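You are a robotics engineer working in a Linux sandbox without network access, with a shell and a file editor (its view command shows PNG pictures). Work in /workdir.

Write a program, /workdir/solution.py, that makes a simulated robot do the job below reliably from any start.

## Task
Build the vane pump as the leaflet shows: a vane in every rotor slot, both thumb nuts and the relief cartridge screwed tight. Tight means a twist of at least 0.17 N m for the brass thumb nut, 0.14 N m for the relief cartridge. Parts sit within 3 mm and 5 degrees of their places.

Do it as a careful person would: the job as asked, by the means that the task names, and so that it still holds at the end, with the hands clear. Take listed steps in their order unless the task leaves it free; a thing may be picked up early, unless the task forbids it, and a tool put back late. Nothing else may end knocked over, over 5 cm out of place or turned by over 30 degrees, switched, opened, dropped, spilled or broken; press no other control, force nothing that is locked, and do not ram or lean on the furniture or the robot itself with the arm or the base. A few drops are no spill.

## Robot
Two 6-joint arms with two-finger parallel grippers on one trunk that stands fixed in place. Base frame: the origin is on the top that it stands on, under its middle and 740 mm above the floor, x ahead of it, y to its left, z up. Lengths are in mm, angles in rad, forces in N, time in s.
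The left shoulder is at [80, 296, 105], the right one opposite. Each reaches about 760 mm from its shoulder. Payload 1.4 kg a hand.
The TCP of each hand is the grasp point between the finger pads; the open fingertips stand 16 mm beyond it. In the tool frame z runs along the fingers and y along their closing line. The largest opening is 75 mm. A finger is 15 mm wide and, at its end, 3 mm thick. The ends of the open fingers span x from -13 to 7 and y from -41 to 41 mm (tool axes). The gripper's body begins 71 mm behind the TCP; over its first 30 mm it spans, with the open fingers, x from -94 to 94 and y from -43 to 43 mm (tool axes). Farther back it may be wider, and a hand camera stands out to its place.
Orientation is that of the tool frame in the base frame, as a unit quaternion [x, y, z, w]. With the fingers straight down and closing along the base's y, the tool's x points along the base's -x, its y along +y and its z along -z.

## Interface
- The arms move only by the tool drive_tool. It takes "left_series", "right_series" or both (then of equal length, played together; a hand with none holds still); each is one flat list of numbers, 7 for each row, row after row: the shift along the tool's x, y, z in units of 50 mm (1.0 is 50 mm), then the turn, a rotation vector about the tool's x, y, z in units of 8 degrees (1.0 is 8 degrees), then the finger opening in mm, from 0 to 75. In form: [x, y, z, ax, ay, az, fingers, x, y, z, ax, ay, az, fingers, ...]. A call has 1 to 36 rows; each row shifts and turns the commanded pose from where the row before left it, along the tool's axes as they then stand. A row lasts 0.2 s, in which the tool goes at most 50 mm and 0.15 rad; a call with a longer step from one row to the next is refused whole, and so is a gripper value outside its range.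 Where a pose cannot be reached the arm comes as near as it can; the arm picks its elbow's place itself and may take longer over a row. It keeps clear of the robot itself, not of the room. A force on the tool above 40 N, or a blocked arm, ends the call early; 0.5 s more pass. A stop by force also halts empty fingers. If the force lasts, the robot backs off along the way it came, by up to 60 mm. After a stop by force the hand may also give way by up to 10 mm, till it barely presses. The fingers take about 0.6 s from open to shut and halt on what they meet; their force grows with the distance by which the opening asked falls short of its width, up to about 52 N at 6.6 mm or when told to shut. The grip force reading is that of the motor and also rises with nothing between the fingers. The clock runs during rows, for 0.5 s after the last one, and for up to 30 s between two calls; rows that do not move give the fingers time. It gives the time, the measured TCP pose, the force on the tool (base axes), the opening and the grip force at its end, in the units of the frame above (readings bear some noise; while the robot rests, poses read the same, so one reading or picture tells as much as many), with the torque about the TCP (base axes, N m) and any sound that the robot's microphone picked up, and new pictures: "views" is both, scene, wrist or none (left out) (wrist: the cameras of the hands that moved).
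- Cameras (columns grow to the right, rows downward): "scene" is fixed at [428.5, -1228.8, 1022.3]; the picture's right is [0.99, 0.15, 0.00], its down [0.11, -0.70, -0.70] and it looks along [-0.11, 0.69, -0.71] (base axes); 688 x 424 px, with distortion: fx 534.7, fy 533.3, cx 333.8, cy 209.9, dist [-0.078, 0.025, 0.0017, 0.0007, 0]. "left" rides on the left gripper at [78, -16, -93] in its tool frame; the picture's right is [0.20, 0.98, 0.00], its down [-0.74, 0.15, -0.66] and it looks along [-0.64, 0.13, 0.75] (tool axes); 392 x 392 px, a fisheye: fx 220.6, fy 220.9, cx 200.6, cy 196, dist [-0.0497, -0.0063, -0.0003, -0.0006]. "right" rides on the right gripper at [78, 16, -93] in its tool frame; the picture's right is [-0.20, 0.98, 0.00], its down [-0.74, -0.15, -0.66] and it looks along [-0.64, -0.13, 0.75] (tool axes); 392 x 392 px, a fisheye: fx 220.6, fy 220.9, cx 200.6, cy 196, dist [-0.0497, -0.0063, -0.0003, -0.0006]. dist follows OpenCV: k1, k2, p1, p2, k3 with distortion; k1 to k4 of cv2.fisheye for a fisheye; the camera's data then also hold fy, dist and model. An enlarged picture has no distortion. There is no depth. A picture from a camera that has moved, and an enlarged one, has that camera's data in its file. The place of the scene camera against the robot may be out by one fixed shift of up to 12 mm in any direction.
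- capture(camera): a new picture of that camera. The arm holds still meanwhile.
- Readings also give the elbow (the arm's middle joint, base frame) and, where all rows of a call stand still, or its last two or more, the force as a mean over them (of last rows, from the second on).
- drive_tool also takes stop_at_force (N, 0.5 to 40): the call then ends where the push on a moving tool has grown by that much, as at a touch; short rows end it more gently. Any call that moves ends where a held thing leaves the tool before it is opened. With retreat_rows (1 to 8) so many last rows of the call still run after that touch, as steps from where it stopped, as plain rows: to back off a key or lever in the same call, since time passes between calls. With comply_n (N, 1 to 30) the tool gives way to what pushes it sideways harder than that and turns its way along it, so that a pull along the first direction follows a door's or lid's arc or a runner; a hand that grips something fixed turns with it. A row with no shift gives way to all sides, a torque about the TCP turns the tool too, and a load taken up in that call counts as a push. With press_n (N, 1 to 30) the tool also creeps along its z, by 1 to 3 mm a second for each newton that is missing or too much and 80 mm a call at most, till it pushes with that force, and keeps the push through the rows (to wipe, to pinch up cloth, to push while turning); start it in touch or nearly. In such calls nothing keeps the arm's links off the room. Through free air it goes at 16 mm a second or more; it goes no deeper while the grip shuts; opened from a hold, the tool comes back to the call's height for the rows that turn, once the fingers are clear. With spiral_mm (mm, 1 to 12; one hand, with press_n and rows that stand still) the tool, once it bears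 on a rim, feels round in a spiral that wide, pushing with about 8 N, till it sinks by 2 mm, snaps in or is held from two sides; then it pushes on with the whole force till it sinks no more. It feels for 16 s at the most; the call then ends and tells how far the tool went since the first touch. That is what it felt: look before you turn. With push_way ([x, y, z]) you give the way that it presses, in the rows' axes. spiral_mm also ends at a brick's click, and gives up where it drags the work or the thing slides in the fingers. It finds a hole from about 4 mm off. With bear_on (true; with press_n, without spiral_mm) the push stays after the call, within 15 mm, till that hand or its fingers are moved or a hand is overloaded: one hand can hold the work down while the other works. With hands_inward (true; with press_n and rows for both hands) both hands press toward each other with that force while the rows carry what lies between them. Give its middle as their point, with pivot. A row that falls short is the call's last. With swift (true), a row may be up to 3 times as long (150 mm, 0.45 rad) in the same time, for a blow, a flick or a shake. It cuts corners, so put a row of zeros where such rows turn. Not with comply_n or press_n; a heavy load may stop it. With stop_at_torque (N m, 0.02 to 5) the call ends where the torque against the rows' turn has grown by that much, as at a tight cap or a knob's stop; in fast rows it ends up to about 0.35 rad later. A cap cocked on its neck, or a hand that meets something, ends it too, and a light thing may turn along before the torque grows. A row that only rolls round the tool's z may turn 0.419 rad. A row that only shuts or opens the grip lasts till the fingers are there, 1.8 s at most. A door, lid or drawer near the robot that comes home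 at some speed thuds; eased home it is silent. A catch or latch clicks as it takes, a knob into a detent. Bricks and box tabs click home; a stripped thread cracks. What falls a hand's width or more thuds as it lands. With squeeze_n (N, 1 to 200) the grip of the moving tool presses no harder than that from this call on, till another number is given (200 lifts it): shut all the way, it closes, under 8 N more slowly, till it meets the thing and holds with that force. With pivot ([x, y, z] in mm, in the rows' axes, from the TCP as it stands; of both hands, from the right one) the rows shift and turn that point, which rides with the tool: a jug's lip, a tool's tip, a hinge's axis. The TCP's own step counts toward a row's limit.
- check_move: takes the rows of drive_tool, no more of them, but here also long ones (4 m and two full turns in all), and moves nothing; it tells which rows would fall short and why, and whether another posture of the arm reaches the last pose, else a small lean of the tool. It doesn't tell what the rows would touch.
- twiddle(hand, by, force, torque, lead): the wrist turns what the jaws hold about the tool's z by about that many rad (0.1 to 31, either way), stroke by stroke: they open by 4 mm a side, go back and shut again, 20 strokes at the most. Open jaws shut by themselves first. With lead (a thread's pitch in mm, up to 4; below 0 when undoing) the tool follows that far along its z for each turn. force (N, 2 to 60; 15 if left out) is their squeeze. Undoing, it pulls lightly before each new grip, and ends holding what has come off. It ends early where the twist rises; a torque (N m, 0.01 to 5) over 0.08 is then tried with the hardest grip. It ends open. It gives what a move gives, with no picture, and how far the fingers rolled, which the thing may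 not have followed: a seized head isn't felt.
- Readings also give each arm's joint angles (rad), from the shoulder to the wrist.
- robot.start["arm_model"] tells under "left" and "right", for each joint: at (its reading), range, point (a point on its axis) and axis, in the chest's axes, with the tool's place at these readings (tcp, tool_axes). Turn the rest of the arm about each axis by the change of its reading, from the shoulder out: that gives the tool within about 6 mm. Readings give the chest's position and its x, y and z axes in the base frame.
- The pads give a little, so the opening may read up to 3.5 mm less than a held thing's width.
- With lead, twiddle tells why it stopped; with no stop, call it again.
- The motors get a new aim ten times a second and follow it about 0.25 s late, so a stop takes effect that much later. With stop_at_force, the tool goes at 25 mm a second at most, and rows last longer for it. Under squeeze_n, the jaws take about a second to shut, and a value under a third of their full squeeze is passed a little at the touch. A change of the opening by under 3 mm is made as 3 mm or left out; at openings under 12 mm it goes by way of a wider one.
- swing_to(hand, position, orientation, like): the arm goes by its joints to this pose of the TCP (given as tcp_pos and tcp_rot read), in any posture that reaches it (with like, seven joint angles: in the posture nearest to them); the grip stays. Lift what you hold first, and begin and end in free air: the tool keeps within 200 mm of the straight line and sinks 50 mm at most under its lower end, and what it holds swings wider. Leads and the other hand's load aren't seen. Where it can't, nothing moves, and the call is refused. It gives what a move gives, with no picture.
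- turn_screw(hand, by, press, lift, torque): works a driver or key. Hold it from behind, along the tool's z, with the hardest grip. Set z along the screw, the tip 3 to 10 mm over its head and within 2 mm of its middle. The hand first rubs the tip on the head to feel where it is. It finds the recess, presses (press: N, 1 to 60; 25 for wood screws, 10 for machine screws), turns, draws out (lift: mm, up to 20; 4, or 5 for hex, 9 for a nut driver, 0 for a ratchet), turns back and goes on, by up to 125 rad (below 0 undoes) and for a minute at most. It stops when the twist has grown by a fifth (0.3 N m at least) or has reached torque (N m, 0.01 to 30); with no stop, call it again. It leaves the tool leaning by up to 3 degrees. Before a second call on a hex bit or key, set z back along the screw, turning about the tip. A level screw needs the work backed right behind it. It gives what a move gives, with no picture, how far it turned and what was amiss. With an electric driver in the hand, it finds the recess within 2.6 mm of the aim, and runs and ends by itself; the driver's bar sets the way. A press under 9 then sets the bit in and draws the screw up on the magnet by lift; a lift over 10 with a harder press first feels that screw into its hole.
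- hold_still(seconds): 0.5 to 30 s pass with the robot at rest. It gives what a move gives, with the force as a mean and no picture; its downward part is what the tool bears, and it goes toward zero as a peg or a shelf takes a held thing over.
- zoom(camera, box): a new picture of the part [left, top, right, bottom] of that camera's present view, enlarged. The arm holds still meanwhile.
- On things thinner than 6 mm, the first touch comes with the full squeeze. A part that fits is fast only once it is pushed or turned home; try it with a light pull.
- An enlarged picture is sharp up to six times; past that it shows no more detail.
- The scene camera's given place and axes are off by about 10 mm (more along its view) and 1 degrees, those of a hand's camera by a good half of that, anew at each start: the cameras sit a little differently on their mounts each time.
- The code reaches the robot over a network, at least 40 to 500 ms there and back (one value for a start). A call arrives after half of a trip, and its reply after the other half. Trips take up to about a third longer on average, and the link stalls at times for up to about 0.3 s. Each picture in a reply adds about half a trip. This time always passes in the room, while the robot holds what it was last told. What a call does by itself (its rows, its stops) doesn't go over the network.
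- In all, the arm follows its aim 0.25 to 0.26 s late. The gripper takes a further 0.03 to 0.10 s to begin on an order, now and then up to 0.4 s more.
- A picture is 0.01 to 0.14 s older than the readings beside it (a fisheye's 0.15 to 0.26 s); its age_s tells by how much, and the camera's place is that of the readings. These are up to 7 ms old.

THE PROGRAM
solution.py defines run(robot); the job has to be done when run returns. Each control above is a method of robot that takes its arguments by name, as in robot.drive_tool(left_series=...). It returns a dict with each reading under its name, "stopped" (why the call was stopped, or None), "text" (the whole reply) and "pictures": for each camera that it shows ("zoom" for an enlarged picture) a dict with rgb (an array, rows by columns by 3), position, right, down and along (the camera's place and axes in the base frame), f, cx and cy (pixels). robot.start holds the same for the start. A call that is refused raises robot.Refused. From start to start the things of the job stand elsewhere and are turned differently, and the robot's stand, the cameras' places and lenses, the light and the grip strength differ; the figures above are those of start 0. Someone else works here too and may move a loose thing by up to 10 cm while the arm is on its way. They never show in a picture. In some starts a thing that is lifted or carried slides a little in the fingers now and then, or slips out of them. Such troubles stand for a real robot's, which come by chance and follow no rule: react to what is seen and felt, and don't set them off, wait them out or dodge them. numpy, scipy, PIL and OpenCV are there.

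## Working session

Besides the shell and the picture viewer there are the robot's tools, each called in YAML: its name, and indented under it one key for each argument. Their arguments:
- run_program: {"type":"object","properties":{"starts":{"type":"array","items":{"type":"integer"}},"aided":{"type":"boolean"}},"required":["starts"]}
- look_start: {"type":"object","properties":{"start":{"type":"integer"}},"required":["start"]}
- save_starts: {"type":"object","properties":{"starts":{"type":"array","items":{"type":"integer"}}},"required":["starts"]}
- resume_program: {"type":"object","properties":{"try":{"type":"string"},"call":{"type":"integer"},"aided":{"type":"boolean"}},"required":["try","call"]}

Start 0 reads:
clock: 0.0
left_tcp_pos: [387.8, 220.3, 126.8]
left_tcp_rot: [0.003, 1.0, -0.004, -0.007]
left_contact_force: [-0.3, 0.3, 0.9]
left_ft_torque: [0.0, -0.03, 0.0]
left_width: 75.0
left_gripper_force: 0.1
left_joint angles: [0.208, 0.438, 0.0, 1.285, 1.431, 1.562, 0.201]
left_elbow: [189.1, 272.9, 344.1]
right_tcp_pos: [186.5, -629.9, 117.4]
right_tcp_rot: [0.008, 1.0, -0.002, -0.004]
right_contact_force: [-0.8, -1.0, -0.2]
right_ft_torque: [0.0, 0.0, -0.03]
right_width: 75.0
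right_gripper_force: 0.1
right_joint angles: [-1.091, 0.389, 0.0, 1.389, 1.365, 1.58, -1.073]
right_elbow: [116.1, -406.9, 349.0]
chest position: [-0.2, 0.1, 105.0]
chest axes: [[1.0, 0.0, 0.0], [0.0, 1.0, 0.0], [0.0, 0.0, 1.0]]
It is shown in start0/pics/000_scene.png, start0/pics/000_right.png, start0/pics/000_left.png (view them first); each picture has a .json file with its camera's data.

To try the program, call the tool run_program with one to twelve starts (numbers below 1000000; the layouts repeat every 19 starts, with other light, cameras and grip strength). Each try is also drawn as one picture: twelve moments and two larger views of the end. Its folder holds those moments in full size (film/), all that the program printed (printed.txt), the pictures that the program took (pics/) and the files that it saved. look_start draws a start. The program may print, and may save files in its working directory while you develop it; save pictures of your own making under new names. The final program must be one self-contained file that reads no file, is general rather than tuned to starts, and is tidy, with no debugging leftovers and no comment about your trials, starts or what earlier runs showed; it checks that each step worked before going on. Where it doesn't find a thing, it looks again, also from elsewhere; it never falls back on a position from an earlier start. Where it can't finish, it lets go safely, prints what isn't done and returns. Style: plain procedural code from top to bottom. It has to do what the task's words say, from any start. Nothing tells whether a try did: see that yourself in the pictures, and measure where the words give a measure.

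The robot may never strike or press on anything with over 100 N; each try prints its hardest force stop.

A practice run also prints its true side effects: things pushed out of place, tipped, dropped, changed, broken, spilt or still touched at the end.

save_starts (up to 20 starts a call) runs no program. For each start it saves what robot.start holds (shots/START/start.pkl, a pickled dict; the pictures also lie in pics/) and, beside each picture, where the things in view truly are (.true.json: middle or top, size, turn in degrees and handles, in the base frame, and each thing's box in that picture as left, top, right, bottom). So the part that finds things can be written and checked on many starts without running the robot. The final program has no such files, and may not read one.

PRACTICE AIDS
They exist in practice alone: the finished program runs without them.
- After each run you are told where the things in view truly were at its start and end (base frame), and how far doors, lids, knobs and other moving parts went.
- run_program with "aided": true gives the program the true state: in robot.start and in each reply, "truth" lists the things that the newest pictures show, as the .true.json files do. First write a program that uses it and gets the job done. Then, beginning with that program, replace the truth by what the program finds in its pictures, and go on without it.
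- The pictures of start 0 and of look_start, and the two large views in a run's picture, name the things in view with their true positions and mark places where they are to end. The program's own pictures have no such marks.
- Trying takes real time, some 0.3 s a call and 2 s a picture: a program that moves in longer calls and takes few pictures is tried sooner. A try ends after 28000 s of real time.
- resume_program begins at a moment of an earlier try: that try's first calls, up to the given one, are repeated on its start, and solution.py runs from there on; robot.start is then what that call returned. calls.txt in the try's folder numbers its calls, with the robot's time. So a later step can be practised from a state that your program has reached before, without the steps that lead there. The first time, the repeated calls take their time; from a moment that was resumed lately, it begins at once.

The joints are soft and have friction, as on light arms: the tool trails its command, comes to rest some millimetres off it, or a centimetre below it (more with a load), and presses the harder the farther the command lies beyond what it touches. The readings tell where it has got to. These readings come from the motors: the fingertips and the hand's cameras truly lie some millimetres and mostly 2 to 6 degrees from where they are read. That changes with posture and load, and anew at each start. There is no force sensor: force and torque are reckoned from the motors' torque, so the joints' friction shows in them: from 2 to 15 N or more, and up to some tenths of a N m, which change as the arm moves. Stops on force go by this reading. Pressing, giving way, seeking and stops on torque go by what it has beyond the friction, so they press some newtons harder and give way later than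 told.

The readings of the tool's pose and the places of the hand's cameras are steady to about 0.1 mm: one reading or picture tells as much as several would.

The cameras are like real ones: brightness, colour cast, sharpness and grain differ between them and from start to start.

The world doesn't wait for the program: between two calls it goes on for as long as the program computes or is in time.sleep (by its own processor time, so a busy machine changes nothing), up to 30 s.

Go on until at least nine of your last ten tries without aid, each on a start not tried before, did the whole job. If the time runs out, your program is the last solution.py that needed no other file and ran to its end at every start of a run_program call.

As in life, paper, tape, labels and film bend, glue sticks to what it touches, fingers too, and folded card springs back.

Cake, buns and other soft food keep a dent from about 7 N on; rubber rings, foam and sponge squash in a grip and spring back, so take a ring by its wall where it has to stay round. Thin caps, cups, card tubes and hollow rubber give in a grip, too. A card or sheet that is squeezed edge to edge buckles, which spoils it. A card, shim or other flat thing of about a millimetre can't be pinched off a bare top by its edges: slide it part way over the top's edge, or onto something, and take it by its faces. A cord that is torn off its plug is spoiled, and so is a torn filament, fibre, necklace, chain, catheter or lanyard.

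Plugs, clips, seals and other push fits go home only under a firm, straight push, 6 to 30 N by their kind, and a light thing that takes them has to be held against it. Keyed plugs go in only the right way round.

```bash
cd /workdir; ls -laR . | head -60; cat start0/pics/*.json | head -150; nproc; free -g; python3 -V
```

```text
.:
total 16
drwxr-xr-x  4 agent agent 4096 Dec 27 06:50 .
drwxr-xr-x 22 root  root  4096 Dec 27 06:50 ..
drwxr-xr-x  2 agent agent 4096 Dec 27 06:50 pics
drwxr-xr-x  3 agent agent 4096 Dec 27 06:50 start0

./pics:
total 8
drwxr-xr-x 2 agent agent 4096 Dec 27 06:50 .
drwxr-xr-x 4 agent agent 4096 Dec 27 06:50 ..

./start0:
total 12
drwxr-xr-x 3 agent agent 4096 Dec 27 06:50 .
drwxr-xr-x 4 agent agent 4096 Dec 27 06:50 ..
drwxr-xr-x 2 agent agent 4096 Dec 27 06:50 pics

./start0/pics:
total 924
drwxr-xr-x 2 agent agent   4096 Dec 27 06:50 .
drwxr-xr-x 3 agent agent   4096 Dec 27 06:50 ..
-rw-r--r-- 1 agent agent    274 Jan  1  1970 000_left.json
-rw-r--r-- 1 agent agent 247004 Jan  1  1970 000_left.png
-rw-r--r-- 1 agent agent    277 Jan  1  1970 000_right.json
-rw-r--r-- 1 agent agent 180802 Jan  1  1970 000_right.png
-rw-r--r-- 1 agent agent    273 Jan  1  1970 000_scene.json
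-rw-r--r-- 1 agent agent 491374 Jan  1  1970 000_scene.png
{"position": [311.9, 205.7, 220.8], "right": [-0.195, 0.9808, -0.0045], "down": [0.7476, 0.1515, 0.6467], "along": [0.6349, 0.1227, -0.7628], "f": 220.6, "cx": 200.6, "cy": 196.0, "fy": 220.9, "dist": [-0.0497, -0.0063, -0.0003, -0.0006], "model": "fisheye", "age_s": 0.194}{"position": [108.9, -610.9, 211.0], "right": [0.2209, 0.9753, -0.0051], "down": [0.7407, -0.1643, 0.6514], "along": [0.6345, -0.1477, -0.7586], "f": 220.6, "cx": 200.6, "cy": 196.0, "fy": 220.9, "dist": [-0.0497, -0.0063, -0.0003, -0.0006], "model": "fisheye", "age_s": 0.223}{"position": [428.5, -1228.8, 1022.3], "right": [0.9884, 0.1519, 0.0], "down": [0.1083, -0.7045, -0.7014], "along": [-0.1065, 0.6932, -0.7128], "f": 534.7, "cx": 333.8, "cy": 209.9, "fy": 533.3, "dist": [-0.078, 0.025, 0.0017, 0.0007, 0], "model": "radial", "age_s": 0.037}2
               total        used        free      shared  buff/cache   available
Mem:               3           0           3           0           0           3
Swap:              0           0           0
Python 3.13.15
```

View /workdir/start0/pics/000_scene.png

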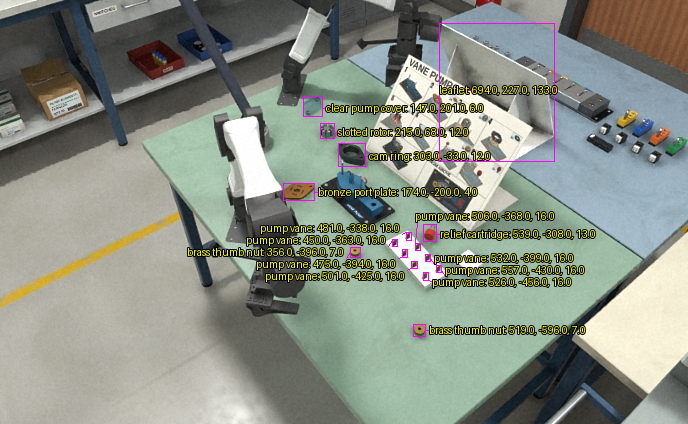

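View /workdir/start0/pics/000_right.png

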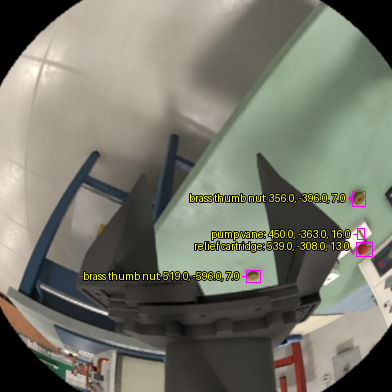

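View /workdir/start0/pics/000_left.png

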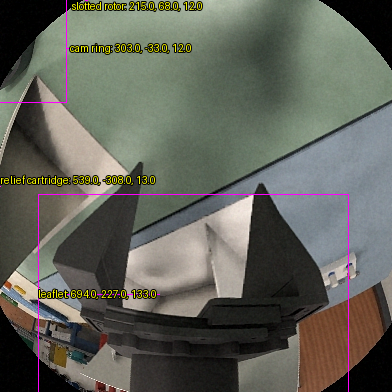

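save_starts:
  starts: [0,1,2,3,4,5,6,7,8,9,10,11,12,13,14,15,16,17,18]

```text
shots/0: start.pkl, pics/000_scene.true.json, pics/000_right.true.json, pics/000_left.true.json
shots/1: start.pkl, pics/000_scene.true.json, pics/000_right.true.json, pics/000_left.true.json
shots/2: start.pkl, pics/000_scene.true.json, pics/000_right.true.json, pics/000_left.true.json
shots/3: start.pkl, pics/000_scene.true.json, pics/000_right.true.json, pics/000_left.true.json
shots/4: start.pkl, pics/000_scene.true.json, pics/000_right.true.json, pics/000_left.true.json
shots/5: start.pkl, pics/000_scene.true.json, pics/000_right.true.json, pics/000_left.true.json
shots/6: start.pkl, pics/000_scene.true.json, pics/000_right.true.json, pics/000_left.true.json
shots/7: start.pkl, pics/000_scene.true.json, pics/000_right.true.json, pics/000_left.true.json
shots/8: start.pkl, pics/000_scene.true.json, pics/000_right.true.json, pics/000_left.true.json
shots/9: start.pkl, pics/000_scene.true.json, pics/000_right.true.json, pics/000_left.true.json
shots/10: start.pkl, pics/000_scene.true.json, pics/000_right.true.json, pics/000_left.true.json
shots/11: start.pkl, pics/000_scene.true.json, pics/000_right.true.json, pics/000_left.true.json
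shots/12: start.pkl, pics/000_scene.true.json, pics/000_right.true.json, pics/000_left.true.json
shots/13: start.pkl, pics/000_scene.true.json, pics/000_right.true.json, pics/000_left.true.json
start 14: the simulator could not run this start; take another
shots/15: start.pkl, pics/000_scene.true.json, pics/000_right.true.json, pics/000_left.true.json
shots/16: start.pkl, pics/000_scene.true.json, pics/000_right.true.json, pics/000_left.true.json
shots/17: start.pkl, pics/000_scene.true.json, pics/000_right.true.json, pics/000_left.true.json
shots/18: start.pkl, pics/000_scene.true.json, pics/000_right.true.json, pics/000_left.true.json
```

```bash
cd /workdir; ls -R shots | head -40; cat shots/0/pics/*scene*.true.json
```

```text
shots:
0
1
10
11
12
13
15
16
17
18
2
3
4
5
6
7
8
9

shots/0:
pics
start.pkl

shots/0/pics:
000_left.json
000_left.png
000_left.true.json
000_right.json
000_right.png
000_right.true.json
000_scene.json
000_scene.png
000_scene.true.json

shots/1:
pics
start.pkl

shots/1/pics:
{"time_s": 0.0, "things": [{"name": "bronze port plate", "centre": [174.0, -200.0, 4.0], "size": [100.0, 60.0, 8.0], "yaw": 32.0, "tilt": 0, "foot_top_z": [0.0, 8.0], "box": [283, 183, 314, 200]}, {"name": "cam ring", "centre": [303.0, -33.0, 12.0], "size": [100.0, 60.0, 24.0], "yaw": -36.0, "tilt": 0, "foot_top_z": [0.0, 24.0], "box": [338, 143, 365, 166]}, {"name": "slotted rotor", "centre": [215.0, 68.0, 12.0], "size": [42.0, 42.0, 24.0], "yaw": 0.0, "tilt": 0, "foot_top_z": [0.0, 24.0], "box": [320, 123, 334, 138]}, {"name": "pump vane", "centre": [450.0, -363.0, 16.0], "size": [11.0, 4.0, 24.0], "yaw": 39.0, "tilt": 0, "foot_top_z": [4.0, 28.0], "box": [392, 239, 397, 246]}, {"name": "pump vane", "centre": [475.0, -394.0, 16.0], "size": [11.0, 4.0, 24.0], "yaw": 39.0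, "tilt": 0, "foot_top_z": [4.0, 28.0], "box": [402, 249, 407, 257]}, {"name": "pump vane", "centre": [501.0, -425.0, 16.0], "size": [11.0, 4.0, 24.0], "yaw": 39.0, "tilt": 0, "foot_top_z": [4.0, 28.0], "box": [411, 261, 417, 268]}, {"name": "pump vane", "centre": [526.0, -456.0, 16.0], "size": [11.0, 4.0, 24.0], "yaw": 39.0, "tilt": 0, "foot_top_z": [4.0, 28.0], "box": [423, 272, 428, 280]}, {"name": "pump vane", "centre": [481.0, -338.0, 16.0], "size": [11.0, 4.0, 24.0], "yaw": 39.0, "tilt": 0, "foot_top_z": [4.0, 28.0], "box": [406, 232, 411, 240]}, {"name": "pump vane", "centre": [506.0, -368.0, 16.0], "size": [11.0, 4.0, 24.0], "yaw": 39.0, "tilt": 0, "foot_top_z": [4.0, 28.0], "box": [415, 243, 420, 250]}, {"name": "pump vane", "centre": [532.0, -399.0, 16.0], "size": [11.0, 4.0, 24.0], "yaw": 39.0, "tilt": 0, "foot_top_z": [4.0, 28.0], "box": [425, 254, 430, 261]}, {"name": "pump vane", "centre": [557.0, -430.0, 16.0], "size": [11.0, 4.0, 24.0], "yaw": 39.0, "tilt": 0, "foot_top_z": [4.0, 28.0], "box": [436, 265, 441, 272]}, {"name": "clear pump cover", "centre": [147.0, 201.0, 6.0], "size": [100.0, 60.0, 12.0], "yaw": -100.0, "tilt": 0, "foot_top_z": [0.0, 12.0], "box": [303, 96, 322, 116]}, {"name": "brass thumb nut", "centre": [519.0, -596.0, 7.0], "size": [25.0, 25.0, 13.0], "yaw": 36.0, "tilt": 0, "foot_top_z": [0.0, 13.0], "box": [413, 324, 425, 336]}, {"name": "brass thumb nut", "centre": [356.0, -396.0, 7.0], "size": [25.0, 25.0, 13.0], "yaw": -148.0, "tilt": 0, "foot_top_z": [0.0, 13.0], "box": [350, 247, 360, 257]}, {"name": "relief cartridge", "centre": [539.0, -308.0, 13.0], "size": [26.0, 26.0, 42.0], "yaw": 73.0, "tilt": 90, "foot_top_z": [0.0, 26.0], "box": [423, 224, 436, 241]}, {"name": "leaflet", "centre": [694.0, 227.0, 133.0], "size": [420.0, 193.0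, 265.0], "yaw": 135.0, "tilt": 0, "foot_top_z": [0.0, 265.0], "box": [439, 23, 554, 161]}]}
```

```bash
cd /workdir; python3 -c "
import pickle,json,glob
d=pickle.load(open('shots/0/start.pkl','rb'))
for k,v in d.items():
    if k=='pictures':
        for kk,vv in v.items(): print(kk,{a:(b.shape if a=='rgb' else b) for a,b in vv.items()})
    else: print(k,v)
for s in range(19):
    try: t=json.load(open(f'shots/{s}/pics/000_scene.true.json'))
    except: continue
    d=pickle.load(open(f'shots/{s}/start.pkl','rb'))
    print('---',s,d['left_tcp_pos'],d['right_tcp_pos'],d['pictures']['scene']['position'],d['pictures']['scene']['along'],d['pictures']['scene']['f'],d['pictures']['scene']['rgb'].shape)
    nv=0
    for x in t['things']:
        if x['name']=='pump vane':
            nv+=1
            if nv>1: continue
        print('   ',x['name'],x['centre'],x['size'],x['yaw'],x['tilt'])
    print('   nv',nv)
"; pip list 2>/dev/null; which gcc g++ cc
```

```text
stopped None
text clock: 0.0
left_tcp_pos: [387.8, 220.3, 126.8]
left_tcp_rot: [0.003, 1.0, -0.004, -0.007]
left_contact_force: [-0.3, 0.3, 0.9]
left_ft_torque: [0.0, -0.03, 0.0]
left_width: 75.0
left_gripper_force: 0.1
left_joint angles: [0.208, 0.438, 0.0, 1.285, 1.431, 1.562, 0.201]
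left_elbow: [189.1, 272.9, 344.1]
right_tcp_pos: [186.5, -629.9, 117.4]
right_tcp_rot: [0.008, 1.0, -0.002, -0.004]
right_contact_force: [-0.8, -1.0, -0.2]
right_ft_torque: [0.0, 0.0, -0.03]
right_width: 75.0
right_gripper_force: 0.1
right_joint angles: [-1.091, 0.389, 0.0, 1.389, 1.365, 1.58, -1.073]
right_elbow: [116.1, -406.9, 349.0]
chest position: [-0.2, 0.1, 105.0]
chest axes: [[1.0, 0.0, 0.0], [0.0, 1.0, 0.0], [0.0, 0.0, 1.0]]
clock 0.0
left_tcp_pos [387.8, 220.3, 126.8]
left_tcp_rot [0.003, 1.0, -0.004, -0.007]
left_contact_force [-0.3, 0.3, 0.9]
left_ft_torque [0.0, -0.03, 0.0]
left_width 75.0
left_gripper_force 0.1
left_joint angles [0.208, 0.438, 0.0, 1.285, 1.431, 1.562, 0.201]
left_elbow [189.1, 272.9, 344.1]
right_tcp_pos [186.5, -629.9, 117.4]
right_tcp_rot [0.008, 1.0, -0.002, -0.004]
right_contact_force [-0.8, -1.0, -0.2]
right_ft_torque [0.0, 0.0, -0.03]
right_width 75.0
right_gripper_force 0.1
right_joint angles [-1.091, 0.389, 0.0, 1.389, 1.365, 1.58, -1.073]
right_elbow [116.1, -406.9, 349.0]
chest position [-0.2, 0.1, 105.0]
chest axes [[1.0, 0.0, 0.0], [0.0, 1.0, 0.0], [0.0, 0.0, 1.0]]
scene {'position': array([  428.5, -1228.8,  1022.3]), 'right': array([0.9884, 0.1519, 0.    ]), 'down': array([ 0.1083, -0.7045, -0.7014]), 'along': array([-0.1065,  0.6932, -0.7128]), 'f': 534.7, 'cx': 333.8, 'cy': 209.9, 'fy': 533.3, 'dist': array([-0.078 ,  0.025 ,  0.0017,  0.0007,  0.    ]), 'model': 'radial', 'age_s': 0.037, 'rgb': (424, 688, 3)}
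right {'position': array([ 108.9, -610.9,  211. ]), 'right': array([ 0.2209,  0.9753, -0.0051]), 'down': array([ 0.7407, -0.1643,  0.6514]), 'along': array([ 0.6345, -0.1477, -0.7586]), 'f': 220.6, 'cx': 200.6, 'cy': 196.0, 'fy': 220.9, 'dist': array([-0.0497, -0.0063, -0.0003, -0.0006]), 'model': 'fisheye', 'age_s': 0.223, 'rgb': (392, 392, 3)}
left {'position': array([311.9, 205.7, 220.8]), 'right': array([-0.195 ,  0.9808, -0.0045]), 'down': array([0.7476, 0.1515, 0.6467]), 'along': array([ 0.6349,  0.1227, -0.7628]), 'f': 220.6, 'cx': 200.6, 'cy': 196.0, 'fy': 220.9, 'dist': array([-0.0497, -0.0063, -0.0003, -0.0006]), 'model': 'fisheye', 'age_s': 0.194, 'rgb': (392, 392, 3)}
arm_model {'left': {'at': [0.20787, 0.43738, 0.0, 1.28456, 1.43134, 1.56172, 0.20141], 'range': [[-2.58309, 3.01942], [-1.53589, 2.05949], [0.0, 0.0], [0.03491, 3.05433], [-1.53589, 1.53589], [0.03491, 3.10669], [-2.05949, 2.05949]], 'point': [[60.0, 300.0, -40.9], [79.6, 295.8, 0.0], [79.6, 295.8, 0.0], [189.0, 272.8, 239.2], [434.8, 220.9, 261.6], [472.6, 213.0, 187.1], [433.5, 220.9, 152.3]], 'axis': [[0.0, 0.0, -1.0], [0.2063, 0.9785, 0.0], [0.0, 0.0, 0.0], [0.2063, 0.9785, 0.0], [0.2063, 0.9785, 0.0], [0.9784, -0.2063, -0.0117], [0.0133, 0.0065, 0.9999]], 'slides': [False, False, False, False, False, False, False], 'tcp': [387.8, 220.3, 21.9], 'tool_axes': [[-0.9999, 0.0063, 0.0133], [0.0062, 1.0, -0.0066], [-0.0133, -0.0065, -0.9999]]}, 'right': {'at': [-1.09031, 0.38938, 0.0, 1.38946, 1.3645, 1.5804, -1.07373], 'range': [[-2.58309, 3.01942], [-1.53589, 2.05949], [0.0, 0.0], [0.03491, 3.05433], [-1.53589, 1.53589], [0.03491, 3.10669], [-2.05949, 2.05949]], 'point': [[60.0, -300.0, -40.9], [69.3, -317.7, 0.0], [69.3, -317.7, 0.0], [115.6, -406.6, 244.3], [232.1, -630.2, 252.4], [250.3, -665.1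, 178.3], [231.7, -630.2, 143.1]], 'axis': [[0.0, 0.0, 1.0], [0.8868, 0.4622, 0.0], [0.0, 0.0, 0.0], [0.8868, 0.4622, 0.0], [0.8868, 0.4622, 0.0], [-0.4622, 0.8868, 0.0017], [-0.0093, -0.0029, -1.0]], 'slides': [False, False, False, False, False, False, False], 'tcp': [186.5, -629.8, 12.5], 'tool_axes': [[-0.9998, 0.0166, 0.0092], [0.0165, 0.9999, -0.003], [-0.0093, -0.0029, -1.0]]}}
--- 0 [387.8, 220.3, 126.8] [186.5, -629.9, 117.4] [  428.5 -1228.8  1022.3] [-0.1065  0.6932 -0.7128] 534.7 (424, 688, 3)
    bronze port plate [174.0, -200.0, 4.0] [100.0, 60.0, 8.0] 32.0 0
    cam ring [303.0, -33.0, 12.0] [100.0, 60.0, 24.0] -36.0 0
    slotted rotor [215.0, 68.0, 12.0] [42.0, 42.0, 24.0] 0.0 0
    pump vane [450.0, -363.0, 16.0] [11.0, 4.0, 24.0] 39.0 0
    clear pump cover [147.0, 201.0, 6.0] [100.0, 60.0, 12.0] -100.0 0
    brass thumb nut [519.0, -596.0, 7.0] [25.0, 25.0, 13.0] 36.0 0
    brass thumb nut [356.0, -396.0, 7.0] [25.0, 25.0, 13.0] -148.0 0
    relief cartridge [539.0, -308.0, 13.0] [26.0, 26.0, 42.0] 73.0 90
    leaflet [694.0, 227.0, 133.0] [420.0, 193.0, 265.0] 135.0 0
   nv 8
--- 1 [398.1, 294.6, 104.6] [186.7, -629.3, 117.8] [-188.4  368.2  932.7] [ 0.4479 -0.4409 -0.7778] 534.7 (424, 688, 3)
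    bronze port plate [317.0, 173.0, 4.0] [100.0, 60.0, 8.0] -5.0 0
    cam ring [424.0, 68.0, 12.0] [100.0, 60.0, 24.0] -161.0 0
    slotted rotor [189.0, -61.0, 12.0] [42.0, 42.0, 24.0] 152.0 0
    pump vane [211.0, -313.0, 16.0] [11.0, 4.0, 24.0] -1.0 0
    clear pump cover [345.0, 316.0, 6.0] [100.0, 60.0, 12.0] -149.0 0
    brass thumb nut [219.0, -157.0, 7.0] [25.0, 25.0, 13.0] 33.0 0
    brass thumb nut [380.0, -145.0, 7.0] [25.0, 25.0, 13.0] 39.0 0
    relief cartridge [397.0, -297.0, 13.0] [26.0, 26.0, 42.0] 148.0 90
    vane holder [230.0, -373.0, 6.0] [160.0, 70.0, 12.0] -91.0 0
   nv 8
--- 2 [398.2, 295.1, 114.5] [83.7, -641.4, 118.6] [ 24.7 369.2 954.8] [ 0.184  -0.5683 -0.802 ] 510.8 (424, 688, 3)
    bronze port plate [125.0, -64.0, 4.0] [100.0, 60.0, 8.0] 153.0 0
    cam ring [433.0, -156.0, 12.0] [100.0, 60.0, 24.0] -148.0 0
    slotted rotor [369.0, -14.0, 12.0] [42.0, 42.0, 24.0] 106.0 0
    pump vane [139.0, -426.0, 16.0] [11.0, 4.0, 24.0] 33.0 0
    clear pump cover [364.0, 178.0, 6.0] [100.0, 60.0, 12.0] 66.0 0
    brass thumb nut [98.0, -175.0, 7.0] [25.0, 25.0, 13.0] 14.0 0
    brass thumb nut [328.0, -386.0, 7.0] [25.0, 25.0, 13.0] -163.0 0
    relief cartridge [223.0, -640.0, 13.0] [26.0, 26.0, 42.0] -35.0 90
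    vane holder [188.0, -466.0, 6.0] [160.0, 70.0, 12.0] -57.0 0
   nv 8
--- 3 [306.5, 294.3, 126.2] [186.6, -629.8, 117.4] [ 461.5 -793.1  896.7] [-0.0558  0.5297 -0.8464] 457.8 (424, 688, 3)
    bronze port plate [208.0, -247.0, 4.0] [100.0, 60.0, 8.0] 46.0 0
    cam ring [240.0, -3.0, 12.0] [100.0, 60.0, 24.0] -50.0 0
    slotted rotor [180.0, -85.0, 12.0] [42.0, 42.0, 24.0] -17.0 0
    pump vane [471.0, -388.0, 16.0] [11.0, 4.0, 24.0] 24.0 0
    clear pump cover [76.0, 95.0, 6.0] [100.0, 60.0, 12.0] 48.0 0
    brass thumb nut [451.0, -310.0, 7.0] [25.0, 25.0, 13.0] 122.0 0
    brass thumb nut [685.0, -285.0, 7.0] [25.0, 25.0, 13.0] -46.0 0
    relief cartridge [590.0, -335.0, 13.0] [26.0, 26.0, 42.0] -152.0 90
    leaflet [504.0, 4.0, 133.0] [420.0, 193.0, 265.0] -48.0 0
   nv 8
--- 4 [306.1, 295.1, 123.3] [186.4, -629.3, 117.3] [ 524.6 -914.8  731.8] [-0.1652  0.7314 -0.6617] 480.9 (424, 688, 3)
    bronze port plate [251.0, 63.0, 4.0] [100.0, 60.0, 8.0] 125.0 0
    cam ring [473.0, -144.0, 12.0] [100.0, 60.0, 24.0] -141.0 0
    slotted rotor [197.0, -105.0, 12.0] [42.0, 42.0, 24.0] -162.0 0
    pump vane [359.0, -368.0, 16.0] [11.0, 4.0, 24.0] 15.0 0
    clear pump cover [162.0, 194.0, 6.0] [100.0, 60.0, 12.0] 7.0 0
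    brass thumb nut [317.0, -28.0, 7.0] [25.0, 25.0, 13.0] -150.0 0
    brass thumb nut [504.0, -237.0, 7.0] [25.0, 25.0, 13.0] -51.0 0
    relief cartridge [532.0, -473.0, 13.0] [26.0, 26.0, 42.0] 45.0 90
    vane holder [394.0, -421.0, 6.0] [160.0, 70.0, 12.0] -75.0 0
   nv 8
--- 5 [299.0, 242.8, 128.9] [398.7, -294.7, 126.8] [ 303.1 -974.2  749.9] [ 0.0652  0.7739 -0.6299] 534.7 (424, 688, 3)
    bronze port plate [394.0, -28.0, 4.0] [100.0, 60.0, 8.0] 19.0 0
    cam ring [247.0, -212.0, 12.0] [100.0, 60.0, 24.0] 19.0 0
    slotted rotor [130.0, -12.0, 12.0] [42.0, 42.0, 24.0] 112.0 0
    pump vane [311.0, -343.0, 16.0] [11.0, 4.0, 24.0] 82.0 0
    clear pump cover [134.0, 171.0, 6.0] [100.0, 60.0, 12.0] 82.0 0
    brass thumb nut [618.0, -465.0, 7.0] [25.0, 25.0, 13.0] -4.0 0
    brass thumb nut [619.0, -191.0, 7.0] [25.0, 25.0, 13.0] 177.0 0
    relief cartridge [479.0, -420.0, 13.0] [26.0, 26.0, 42.0] 46.0 90
    vane holder [373.0, -331.0, 6.0] [160.0, 70.0, 12.0] -8.0 0
   nv 8
--- 6 [397.7, 293.9, 116.5] [388.2, -219.4, 123.4] [ 524.  1856.4 1332.4] [-0.0952 -0.836  -0.5403] 534.7 (424, 688, 3)
    bronze port plate [647.0, 73.0, 4.0] [100.0, 60.0, 8.0] 121.0 0
    cam ring [478.0, 159.0, 12.0] [100.0, 60.0, 24.0] 113.0 0
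    slotted rotor [719.0, -241.0, 12.0] [42.0, 42.0, 24.0] -98.0 0
    pump vane [252.0, 148.0, 16.0] [11.0, 4.0, 24.0] -50.0 0
    clear pump cover [528.0, -129.0, 6.0] [100.0, 60.0, 12.0] 154.0 0
    brass thumb nut [343.0, -97.0, 7.0] [25.0, 25.0, 13.0] 28.0 0
    relief cartridge [281.0, -113.0, 13.0] [26.0, 26.0, 42.0] -95.0 90
    leaflet [537.0, -235.0, 142.0] [420.0, 193.0, 265.0] -128.0 2
    vane holder [219.0, 94.0, 6.0] [160.0, 70.0, 12.0] -140.0 0
    leaflet [470.0, -552.0, 133.0] [420.0, 193.0, 265.0] 0.0 0
   nv 2
--- 7 [305.4, 294.4, 116.3] [397.4, -295.7, 121.7] [ 597.3 -774.7  920.5] [-0.2454  0.4763 -0.8443] 454.7 (424, 688, 3)
    bronze port plate [172.0, -101.0, 4.0] [100.0, 60.0, 8.0] -104.0 0
    cam ring [238.0, 18.0, 12.0] [100.0, 60.0, 24.0] 137.0 0
    slotted rotor [471.0, -187.0, 12.0] [42.0, 42.0, 24.0] -52.0 0
    pump vane [384.0, -363.0, 16.0] [11.0, 4.0, 24.0] 19.0 0
    clear pump cover [105.0, 134.0, 6.0] [100.0, 60.0, 12.0] 30.0 0
    brass thumb nut [544.0, -515.0, 7.0] [25.0, 25.0, 13.0] 62.0 0
    brass thumb nut [266.0, -329.0, 7.0] [25.0, 25.0, 13.0] -168.0 0
    relief cartridge [669.0, -485.0, 13.0] [26.0, 26.0, 42.0] 26.0 90
    vane holder [422.0, -413.0, 6.0] [160.0, 70.0, 12.0] -71.0 0
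   nv 8
--- 8 [305.5, 295.0, 135.9] [400.3, -294.8, 132.5] [  419.2 -1262.4   855.4] [-0.0572  0.8227 -0.5656] 534.7 (424, 688, 3)
    bronze port plate [241.0, -266.0, 4.0] [100.0, 60.0, 8.0] -114.0 0
    cam ring [422.0, -19.0, 12.0] [100.0, 60.0, 24.0] 36.0 0
    pump vane [433.0, -247.0, 16.0] [11.0, 4.0, 24.0] 53.0 0
    clear pump cover [201.0, 19.0, 6.0] [100.0, 60.0, 12.0] 25.0 0
    brass thumb nut [316.0, -455.0, 7.0] [25.0, 25.0, 13.0] -163.0 0
    brass thumb nut [402.0, -300.0, 7.0] [25.0, 25.0, 13.0] -160.0 0
    relief cartridge [706.0, -328.0, 13.0] [26.0, 26.0, 42.0] -133.0 90
    vane holder [493.0, -267.0, 6.0] [160.0, 70.0, 12.0] -37.0 0
    cartridge holder [629.0, -325.0, 9.0] [50.0, 50.0, 18.0] -45.0 0
   nv 8
--- 9 [397.3, 294.6, 114.8] [397.4, -295.4, 122.0] [ -58.6  121.  1074.1] [ 0.2498 -0.2386 -0.9385] 503.0 (424, 688, 3)
    bronze port plate [282.0, 169.0, 4.0] [100.0, 60.0, 8.0] 113.0 0
    cam ring [432.0, -95.0, 12.0] [100.0, 60.0, 24.0] 47.0 0
    slotted rotor [126.0, -46.0, 12.0] [42.0, 42.0, 24.0] -75.0 0
    pump vane [178.0, -232.0, 16.0] [11.0, 4.0, 24.0] 14.0 0
    clear pump cover [237.0, 323.0, 6.0] [100.0, 60.0, 12.0] 28.0 0
    brass thumb nut [451.0, -455.0, 7.0] [25.0, 25.0, 13.0] 3.0 0
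    brass thumb nut [123.0, -432.0, 7.0] [25.0, 25.0, 13.0] 10.0 0
    relief cartridge [326.0, -256.0, 13.0] [26.0, 26.0, 42.0] -27.0 90
    cartridge holder [365.0, -425.0, 9.0] [50.0, 50.0, 18.0] -90.0 0
   nv 8
--- 10 [396.5, 295.3, 119.8] [186.0, -629.2, 118.1] [-146.2  463.7  831.5] [ 0.3393 -0.671  -0.6592] 534.7 (424, 688, 3)
    bronze port plate [75.0, -147.0, 4.0] [100.0, 60.0, 8.0] -45.0 0
    cam ring [391.0, 36.0, 12.0] [100.0, 60.0, 24.0] 84.0 0
    slotted rotor [215.0, -37.0, 12.0] [42.0, 42.0, 24.0] -40.0 0
    pump vane [171.0, -388.0, 16.0] [11.0, 4.0, 24.0] 1.0 0
    clear pump cover [464.0, 144.0, 6.0] [100.0, 60.0, 12.0] -6.0 0
    brass thumb nut [400.0, -154.0, 7.0] [25.0, 25.0, 13.0] -50.0 0
    brass thumb nut [400.0, -308.0, 7.0] [25.0, 25.0, 13.0] 10.0 0
    relief cartridge [468.0, -449.0, 13.0] [26.0, 26.0, 42.0] 56.0 90
    vane holder [193.0, -447.0, 6.0] [160.0, 70.0, 12.0] -89.0 0
   nv 8
--- 11 [397.0, 294.2, 106.8] [397.8, -294.7, 121.3] [-387.2  123.6  696.5] [ 0.749   0.0452 -0.661 ] 461.7 (424, 688, 3)
    bronze port plate [534.0, 279.0, 4.0] [100.0, 60.0, 8.0] -139.0 0
    cam ring [473.0, 77.0, 12.0] [100.0, 60.0, 24.0] 38.0 0
    slotted rotor [331.0, 306.0, 12.0] [42.0, 42.0, 24.0] -43.0 0
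    pump vane [223.0, 102.0, 16.0] [11.0, 4.0, 24.0] -75.0 0
    clear pump cover [565.0, 444.0, 6.0] [100.0, 60.0, 12.0] 73.0 0
    brass thumb nut [52.0, 94.0, 7.0] [25.0, 25.0, 13.0] -25.0 0
    brass thumb nut [375.0, -91.0, 7.0] [25.0, 25.0, 13.0] 33.0 0
    relief cartridge [30.0, -91.0, 13.0] [26.0, 26.0, 42.0] 65.0 90
    cartridge holder [170.0, -134.0, 9.0] [50.0, 50.0, 18.0] -135.0 0
   nv 8
--- 12 [298.8, 242.8, 143.4] [398.5, -295.0, 121.9] [-322.   196.2  663.7] [ 0.7182 -0.3857 -0.5791] 534.7 (424, 688, 3)
    bronze port plate [473.0, -94.0, 4.0] [100.0, 60.0, 8.0] 100.0 0
    cam ring [169.0, -121.0, 12.0] [100.0, 60.0, 24.0] 60.0 0
    slotted rotor [376.0, -18.0, 12.0] [42.0, 42.0, 24.0] 77.0 0
    pump vane [400.0, -399.0, 16.0] [11.0, 4.0, 24.0] 64.0 0
    clear pump cover [245.0, 63.0, 6.0] [100.0, 60.0, 12.0] 16.0 0
    brass thumb nut [259.0, -232.0, 7.0] [25.0, 25.0, 13.0] 67.0 0
    brass thumb nut [669.0, -220.0, 7.0] [25.0, 25.0, 13.0] -84.0 0
    relief cartridge [540.0, -342.0, 13.0] [26.0, 26.0, 42.0] 35.0 90
    vane holder [462.0, -407.0, 6.0] [160.0, 70.0, 12.0] -26.0 0
   nv 8
--- 13 [298.8, 242.6, 115.3] [399.1, -294.3, 122.1] [-503.8   -5.2  677.4] [ 0.8328 -0.1471 -0.5337] 534.7 (424, 688, 3)
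    bronze port plate [178.0, -224.0, 4.0] [100.0, 60.0, 8.0] -5.0 0
    cam ring [388.0, 17.0, 12.0] [100.0, 60.0, 24.0] -168.0 0
    slotted rotor [202.0, 239.0, 12.0] [42.0, 42.0, 24.0] -132.0 0
    pump vane [418.0, -290.0, 16.0] [11.0, 4.0, 24.0] 22.0 0
    clear pump cover [180.0, -39.0, 6.0] [100.0, 60.0, 12.0] -145.0 0
    brass thumb nut [591.0, -229.0, 7.0] [25.0, 25.0, 13.0] -65.0 0
    relief cartridge [687.0, -417.0, 13.0] [26.0, 26.0, 42.0] 166.0 90
    vane holder [459.0, -338.0, 6.0] [160.0, 70.0, 12.0] -68.0 0
    cartridge holder [629.0, -325.0, 9.0] [50.0, 50.0, 18.0] -45.0 0
   nv 8
--- 15 [305.1, 295.3, 129.6] [398.2, -294.7, 121.9] [-357.8  167.   735. ] [ 0.6805 -0.3197 -0.6593] 522.2 (424, 688, 3)
    bronze port plate [444.0, -88.0, 4.0] [100.0, 60.0, 8.0] -123.0 0
    cam ring [125.0, -76.0, 12.0] [100.0, 60.0, 24.0] 103.0 0
    slotted rotor [331.0, 46.0, 12.0] [42.0, 42.0, 24.0] -118.0 0
    pump vane [454.0, -337.0, 16.0] [11.0, 4.0, 24.0] 55.0 0
    clear pump cover [197.0, 231.0, 6.0] [100.0, 60.0, 12.0] -151.0 0
    brass thumb nut [405.0, -384.0, 7.0] [25.0, 25.0, 13.0] 118.0 0
    brass thumb nut [659.0, -389.0, 7.0] [25.0, 25.0, 13.0] -109.0 0
    relief cartridge [441.0, -239.0, 13.0] [26.0, 26.0, 42.0] -129.0 90
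    vane holder [514.0, -355.0, 6.0] [160.0, 70.0, 12.0] -35.0 0
   nv 8
--- 16 [397.5, 294.8, 120.1] [398.5, -295.2, 121.5] [ 546.3 1077.6  690.4] [-0.1499 -0.8305 -0.5365] 534.7 (424, 688, 3)
    bronze port plate [212.0, 244.0, 4.0] [100.0, 60.0, 8.0] -89.0 0
    cam ring [521.0, 364.0, 12.0] [100.0, 60.0, 24.0] -61.0 0
    slotted rotor [446.0, 126.0, 12.0] [42.0, 42.0, 24.0] -36.0 0
    pump vane [178.0, 89.0, 16.0] [11.0, 4.0, 24.0] -38.0 0
    clear pump cover [758.0, 373.0, 6.0] [100.0, 60.0, 12.0] 31.0 0
    brass thumb nut [92.0, 155.0, 7.0] [25.0, 25.0, 13.0] 38.0 0
    brass thumb nut [335.0, -151.0, 7.0] [25.0, 25.0, 13.0] -146.0 0
    relief cartridge [416.0, 48.0, 13.0] [26.0, 26.0, 42.0] -26.0 90
    cartridge holder [170.0, -134.0, 9.0] [50.0, 50.0, 18.0] -135.0 0
   nv 8
--- 17 [396.7, 294.3, 148.9] [398.4, -295.1, 122.2] [  743.8 -1098.1   887.7] [-0.387   0.6895 -0.6122] 534.7 (424, 688, 3)
    bronze port plate [183.0, -57.0, 4.0] [100.0, 60.0, 8.0] -71.0 0
    cam ring [72.0, 104.0, 12.0] [100.0, 60.0, 24.0] -58.0 0
    slotted rotor [209.0, 57.0, 12.0] [42.0, 42.0, 24.0] 159.0 0
    pump vane [266.0, -361.0, 16.0] [11.0, 4.0, 24.0] 37.0 0
    clear pump cover [381.0, -65.0, 6.0] [100.0, 60.0, 12.0] 149.0 0
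    brass thumb nut [498.0, -277.0, 7.0] [25.0, 25.0, 13.0] 12.0 0
    brass thumb nut [589.0, -304.0, 7.0] [25.0, 25.0, 13.0] 47.0 0
    relief cartridge [235.0, -215.0, 13.0] [26.0, 26.0, 42.0] -7.0 90
    vane holder [318.0, -397.0, 6.0] [160.0, 70.0, 12.0] -53.0 0
   nv 8
--- 18 [397.9, 294.4, 131.6] [186.2, -629.0, 117.3] [ 647.2 -815.5  776.8] [-0.3331  0.5926 -0.7334] 497.4 (424, 688, 3)
    bronze port plate [471.0, -158.0, 4.0] [100.0, 60.0, 8.0] -82.0 0
    cam ring [108.0, -44.0, 12.0] [100.0, 60.0, 24.0] 63.0 0
    slotted rotor [298.0, -45.0, 12.0] [42.0, 42.0, 24.0] -13.0 0
    pump vane [432.0, -397.0, 16.0] [11.0, 4.0, 24.0] 43.0 0
    clear pump cover [247.0, 171.0, 6.0] [100.0, 60.0, 12.0] 15.0 0
    brass thumb nut [416.0, -513.0, 7.0] [25.0, 25.0, 13.0] 106.0 0
    brass thumb nut [466.0, -290.0, 7.0] [25.0, 25.0, 13.0] -153.0 0
    relief cartridge [523.0, -327.0, 13.0] [26.0, 26.0, 42.0] 119.0 90
    leaflet [694.0, 227.0, 133.0] [420.0, 193.0, 265.0] 135.0 0
   nv 8which: no gcc in (/usr/local/sbin:/usr/local/bin:/usr/sbin:/usr/bin:/sbin:/bin)
which: no g++ in (/usr/local/sbin:/usr/local/bin:/usr/sbin:/usr/bin:/sbin:/bin)
which: no cc in (/usr/local/sbin:/usr/local/bin:/usr/sbin:/usr/bin:/sbin:/bin)
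```

```bash
cd /workdir; mkdir -p v; python3 -c "
from PIL import Image
ss=[s for s in range(19) if s!=14]
for j in range(3):
    W=Image.new('RGB',(688*2,424*3))
    for i,s in enumerate(ss[j*6:j*6+6]):
        W.paste(Image.open(f'shots/{s}/pics/000_scene.png'),((i%2)*688,(i//2)*424))
    W.save(f'v/m{j}.png')
"
```

```text
(no output)
```

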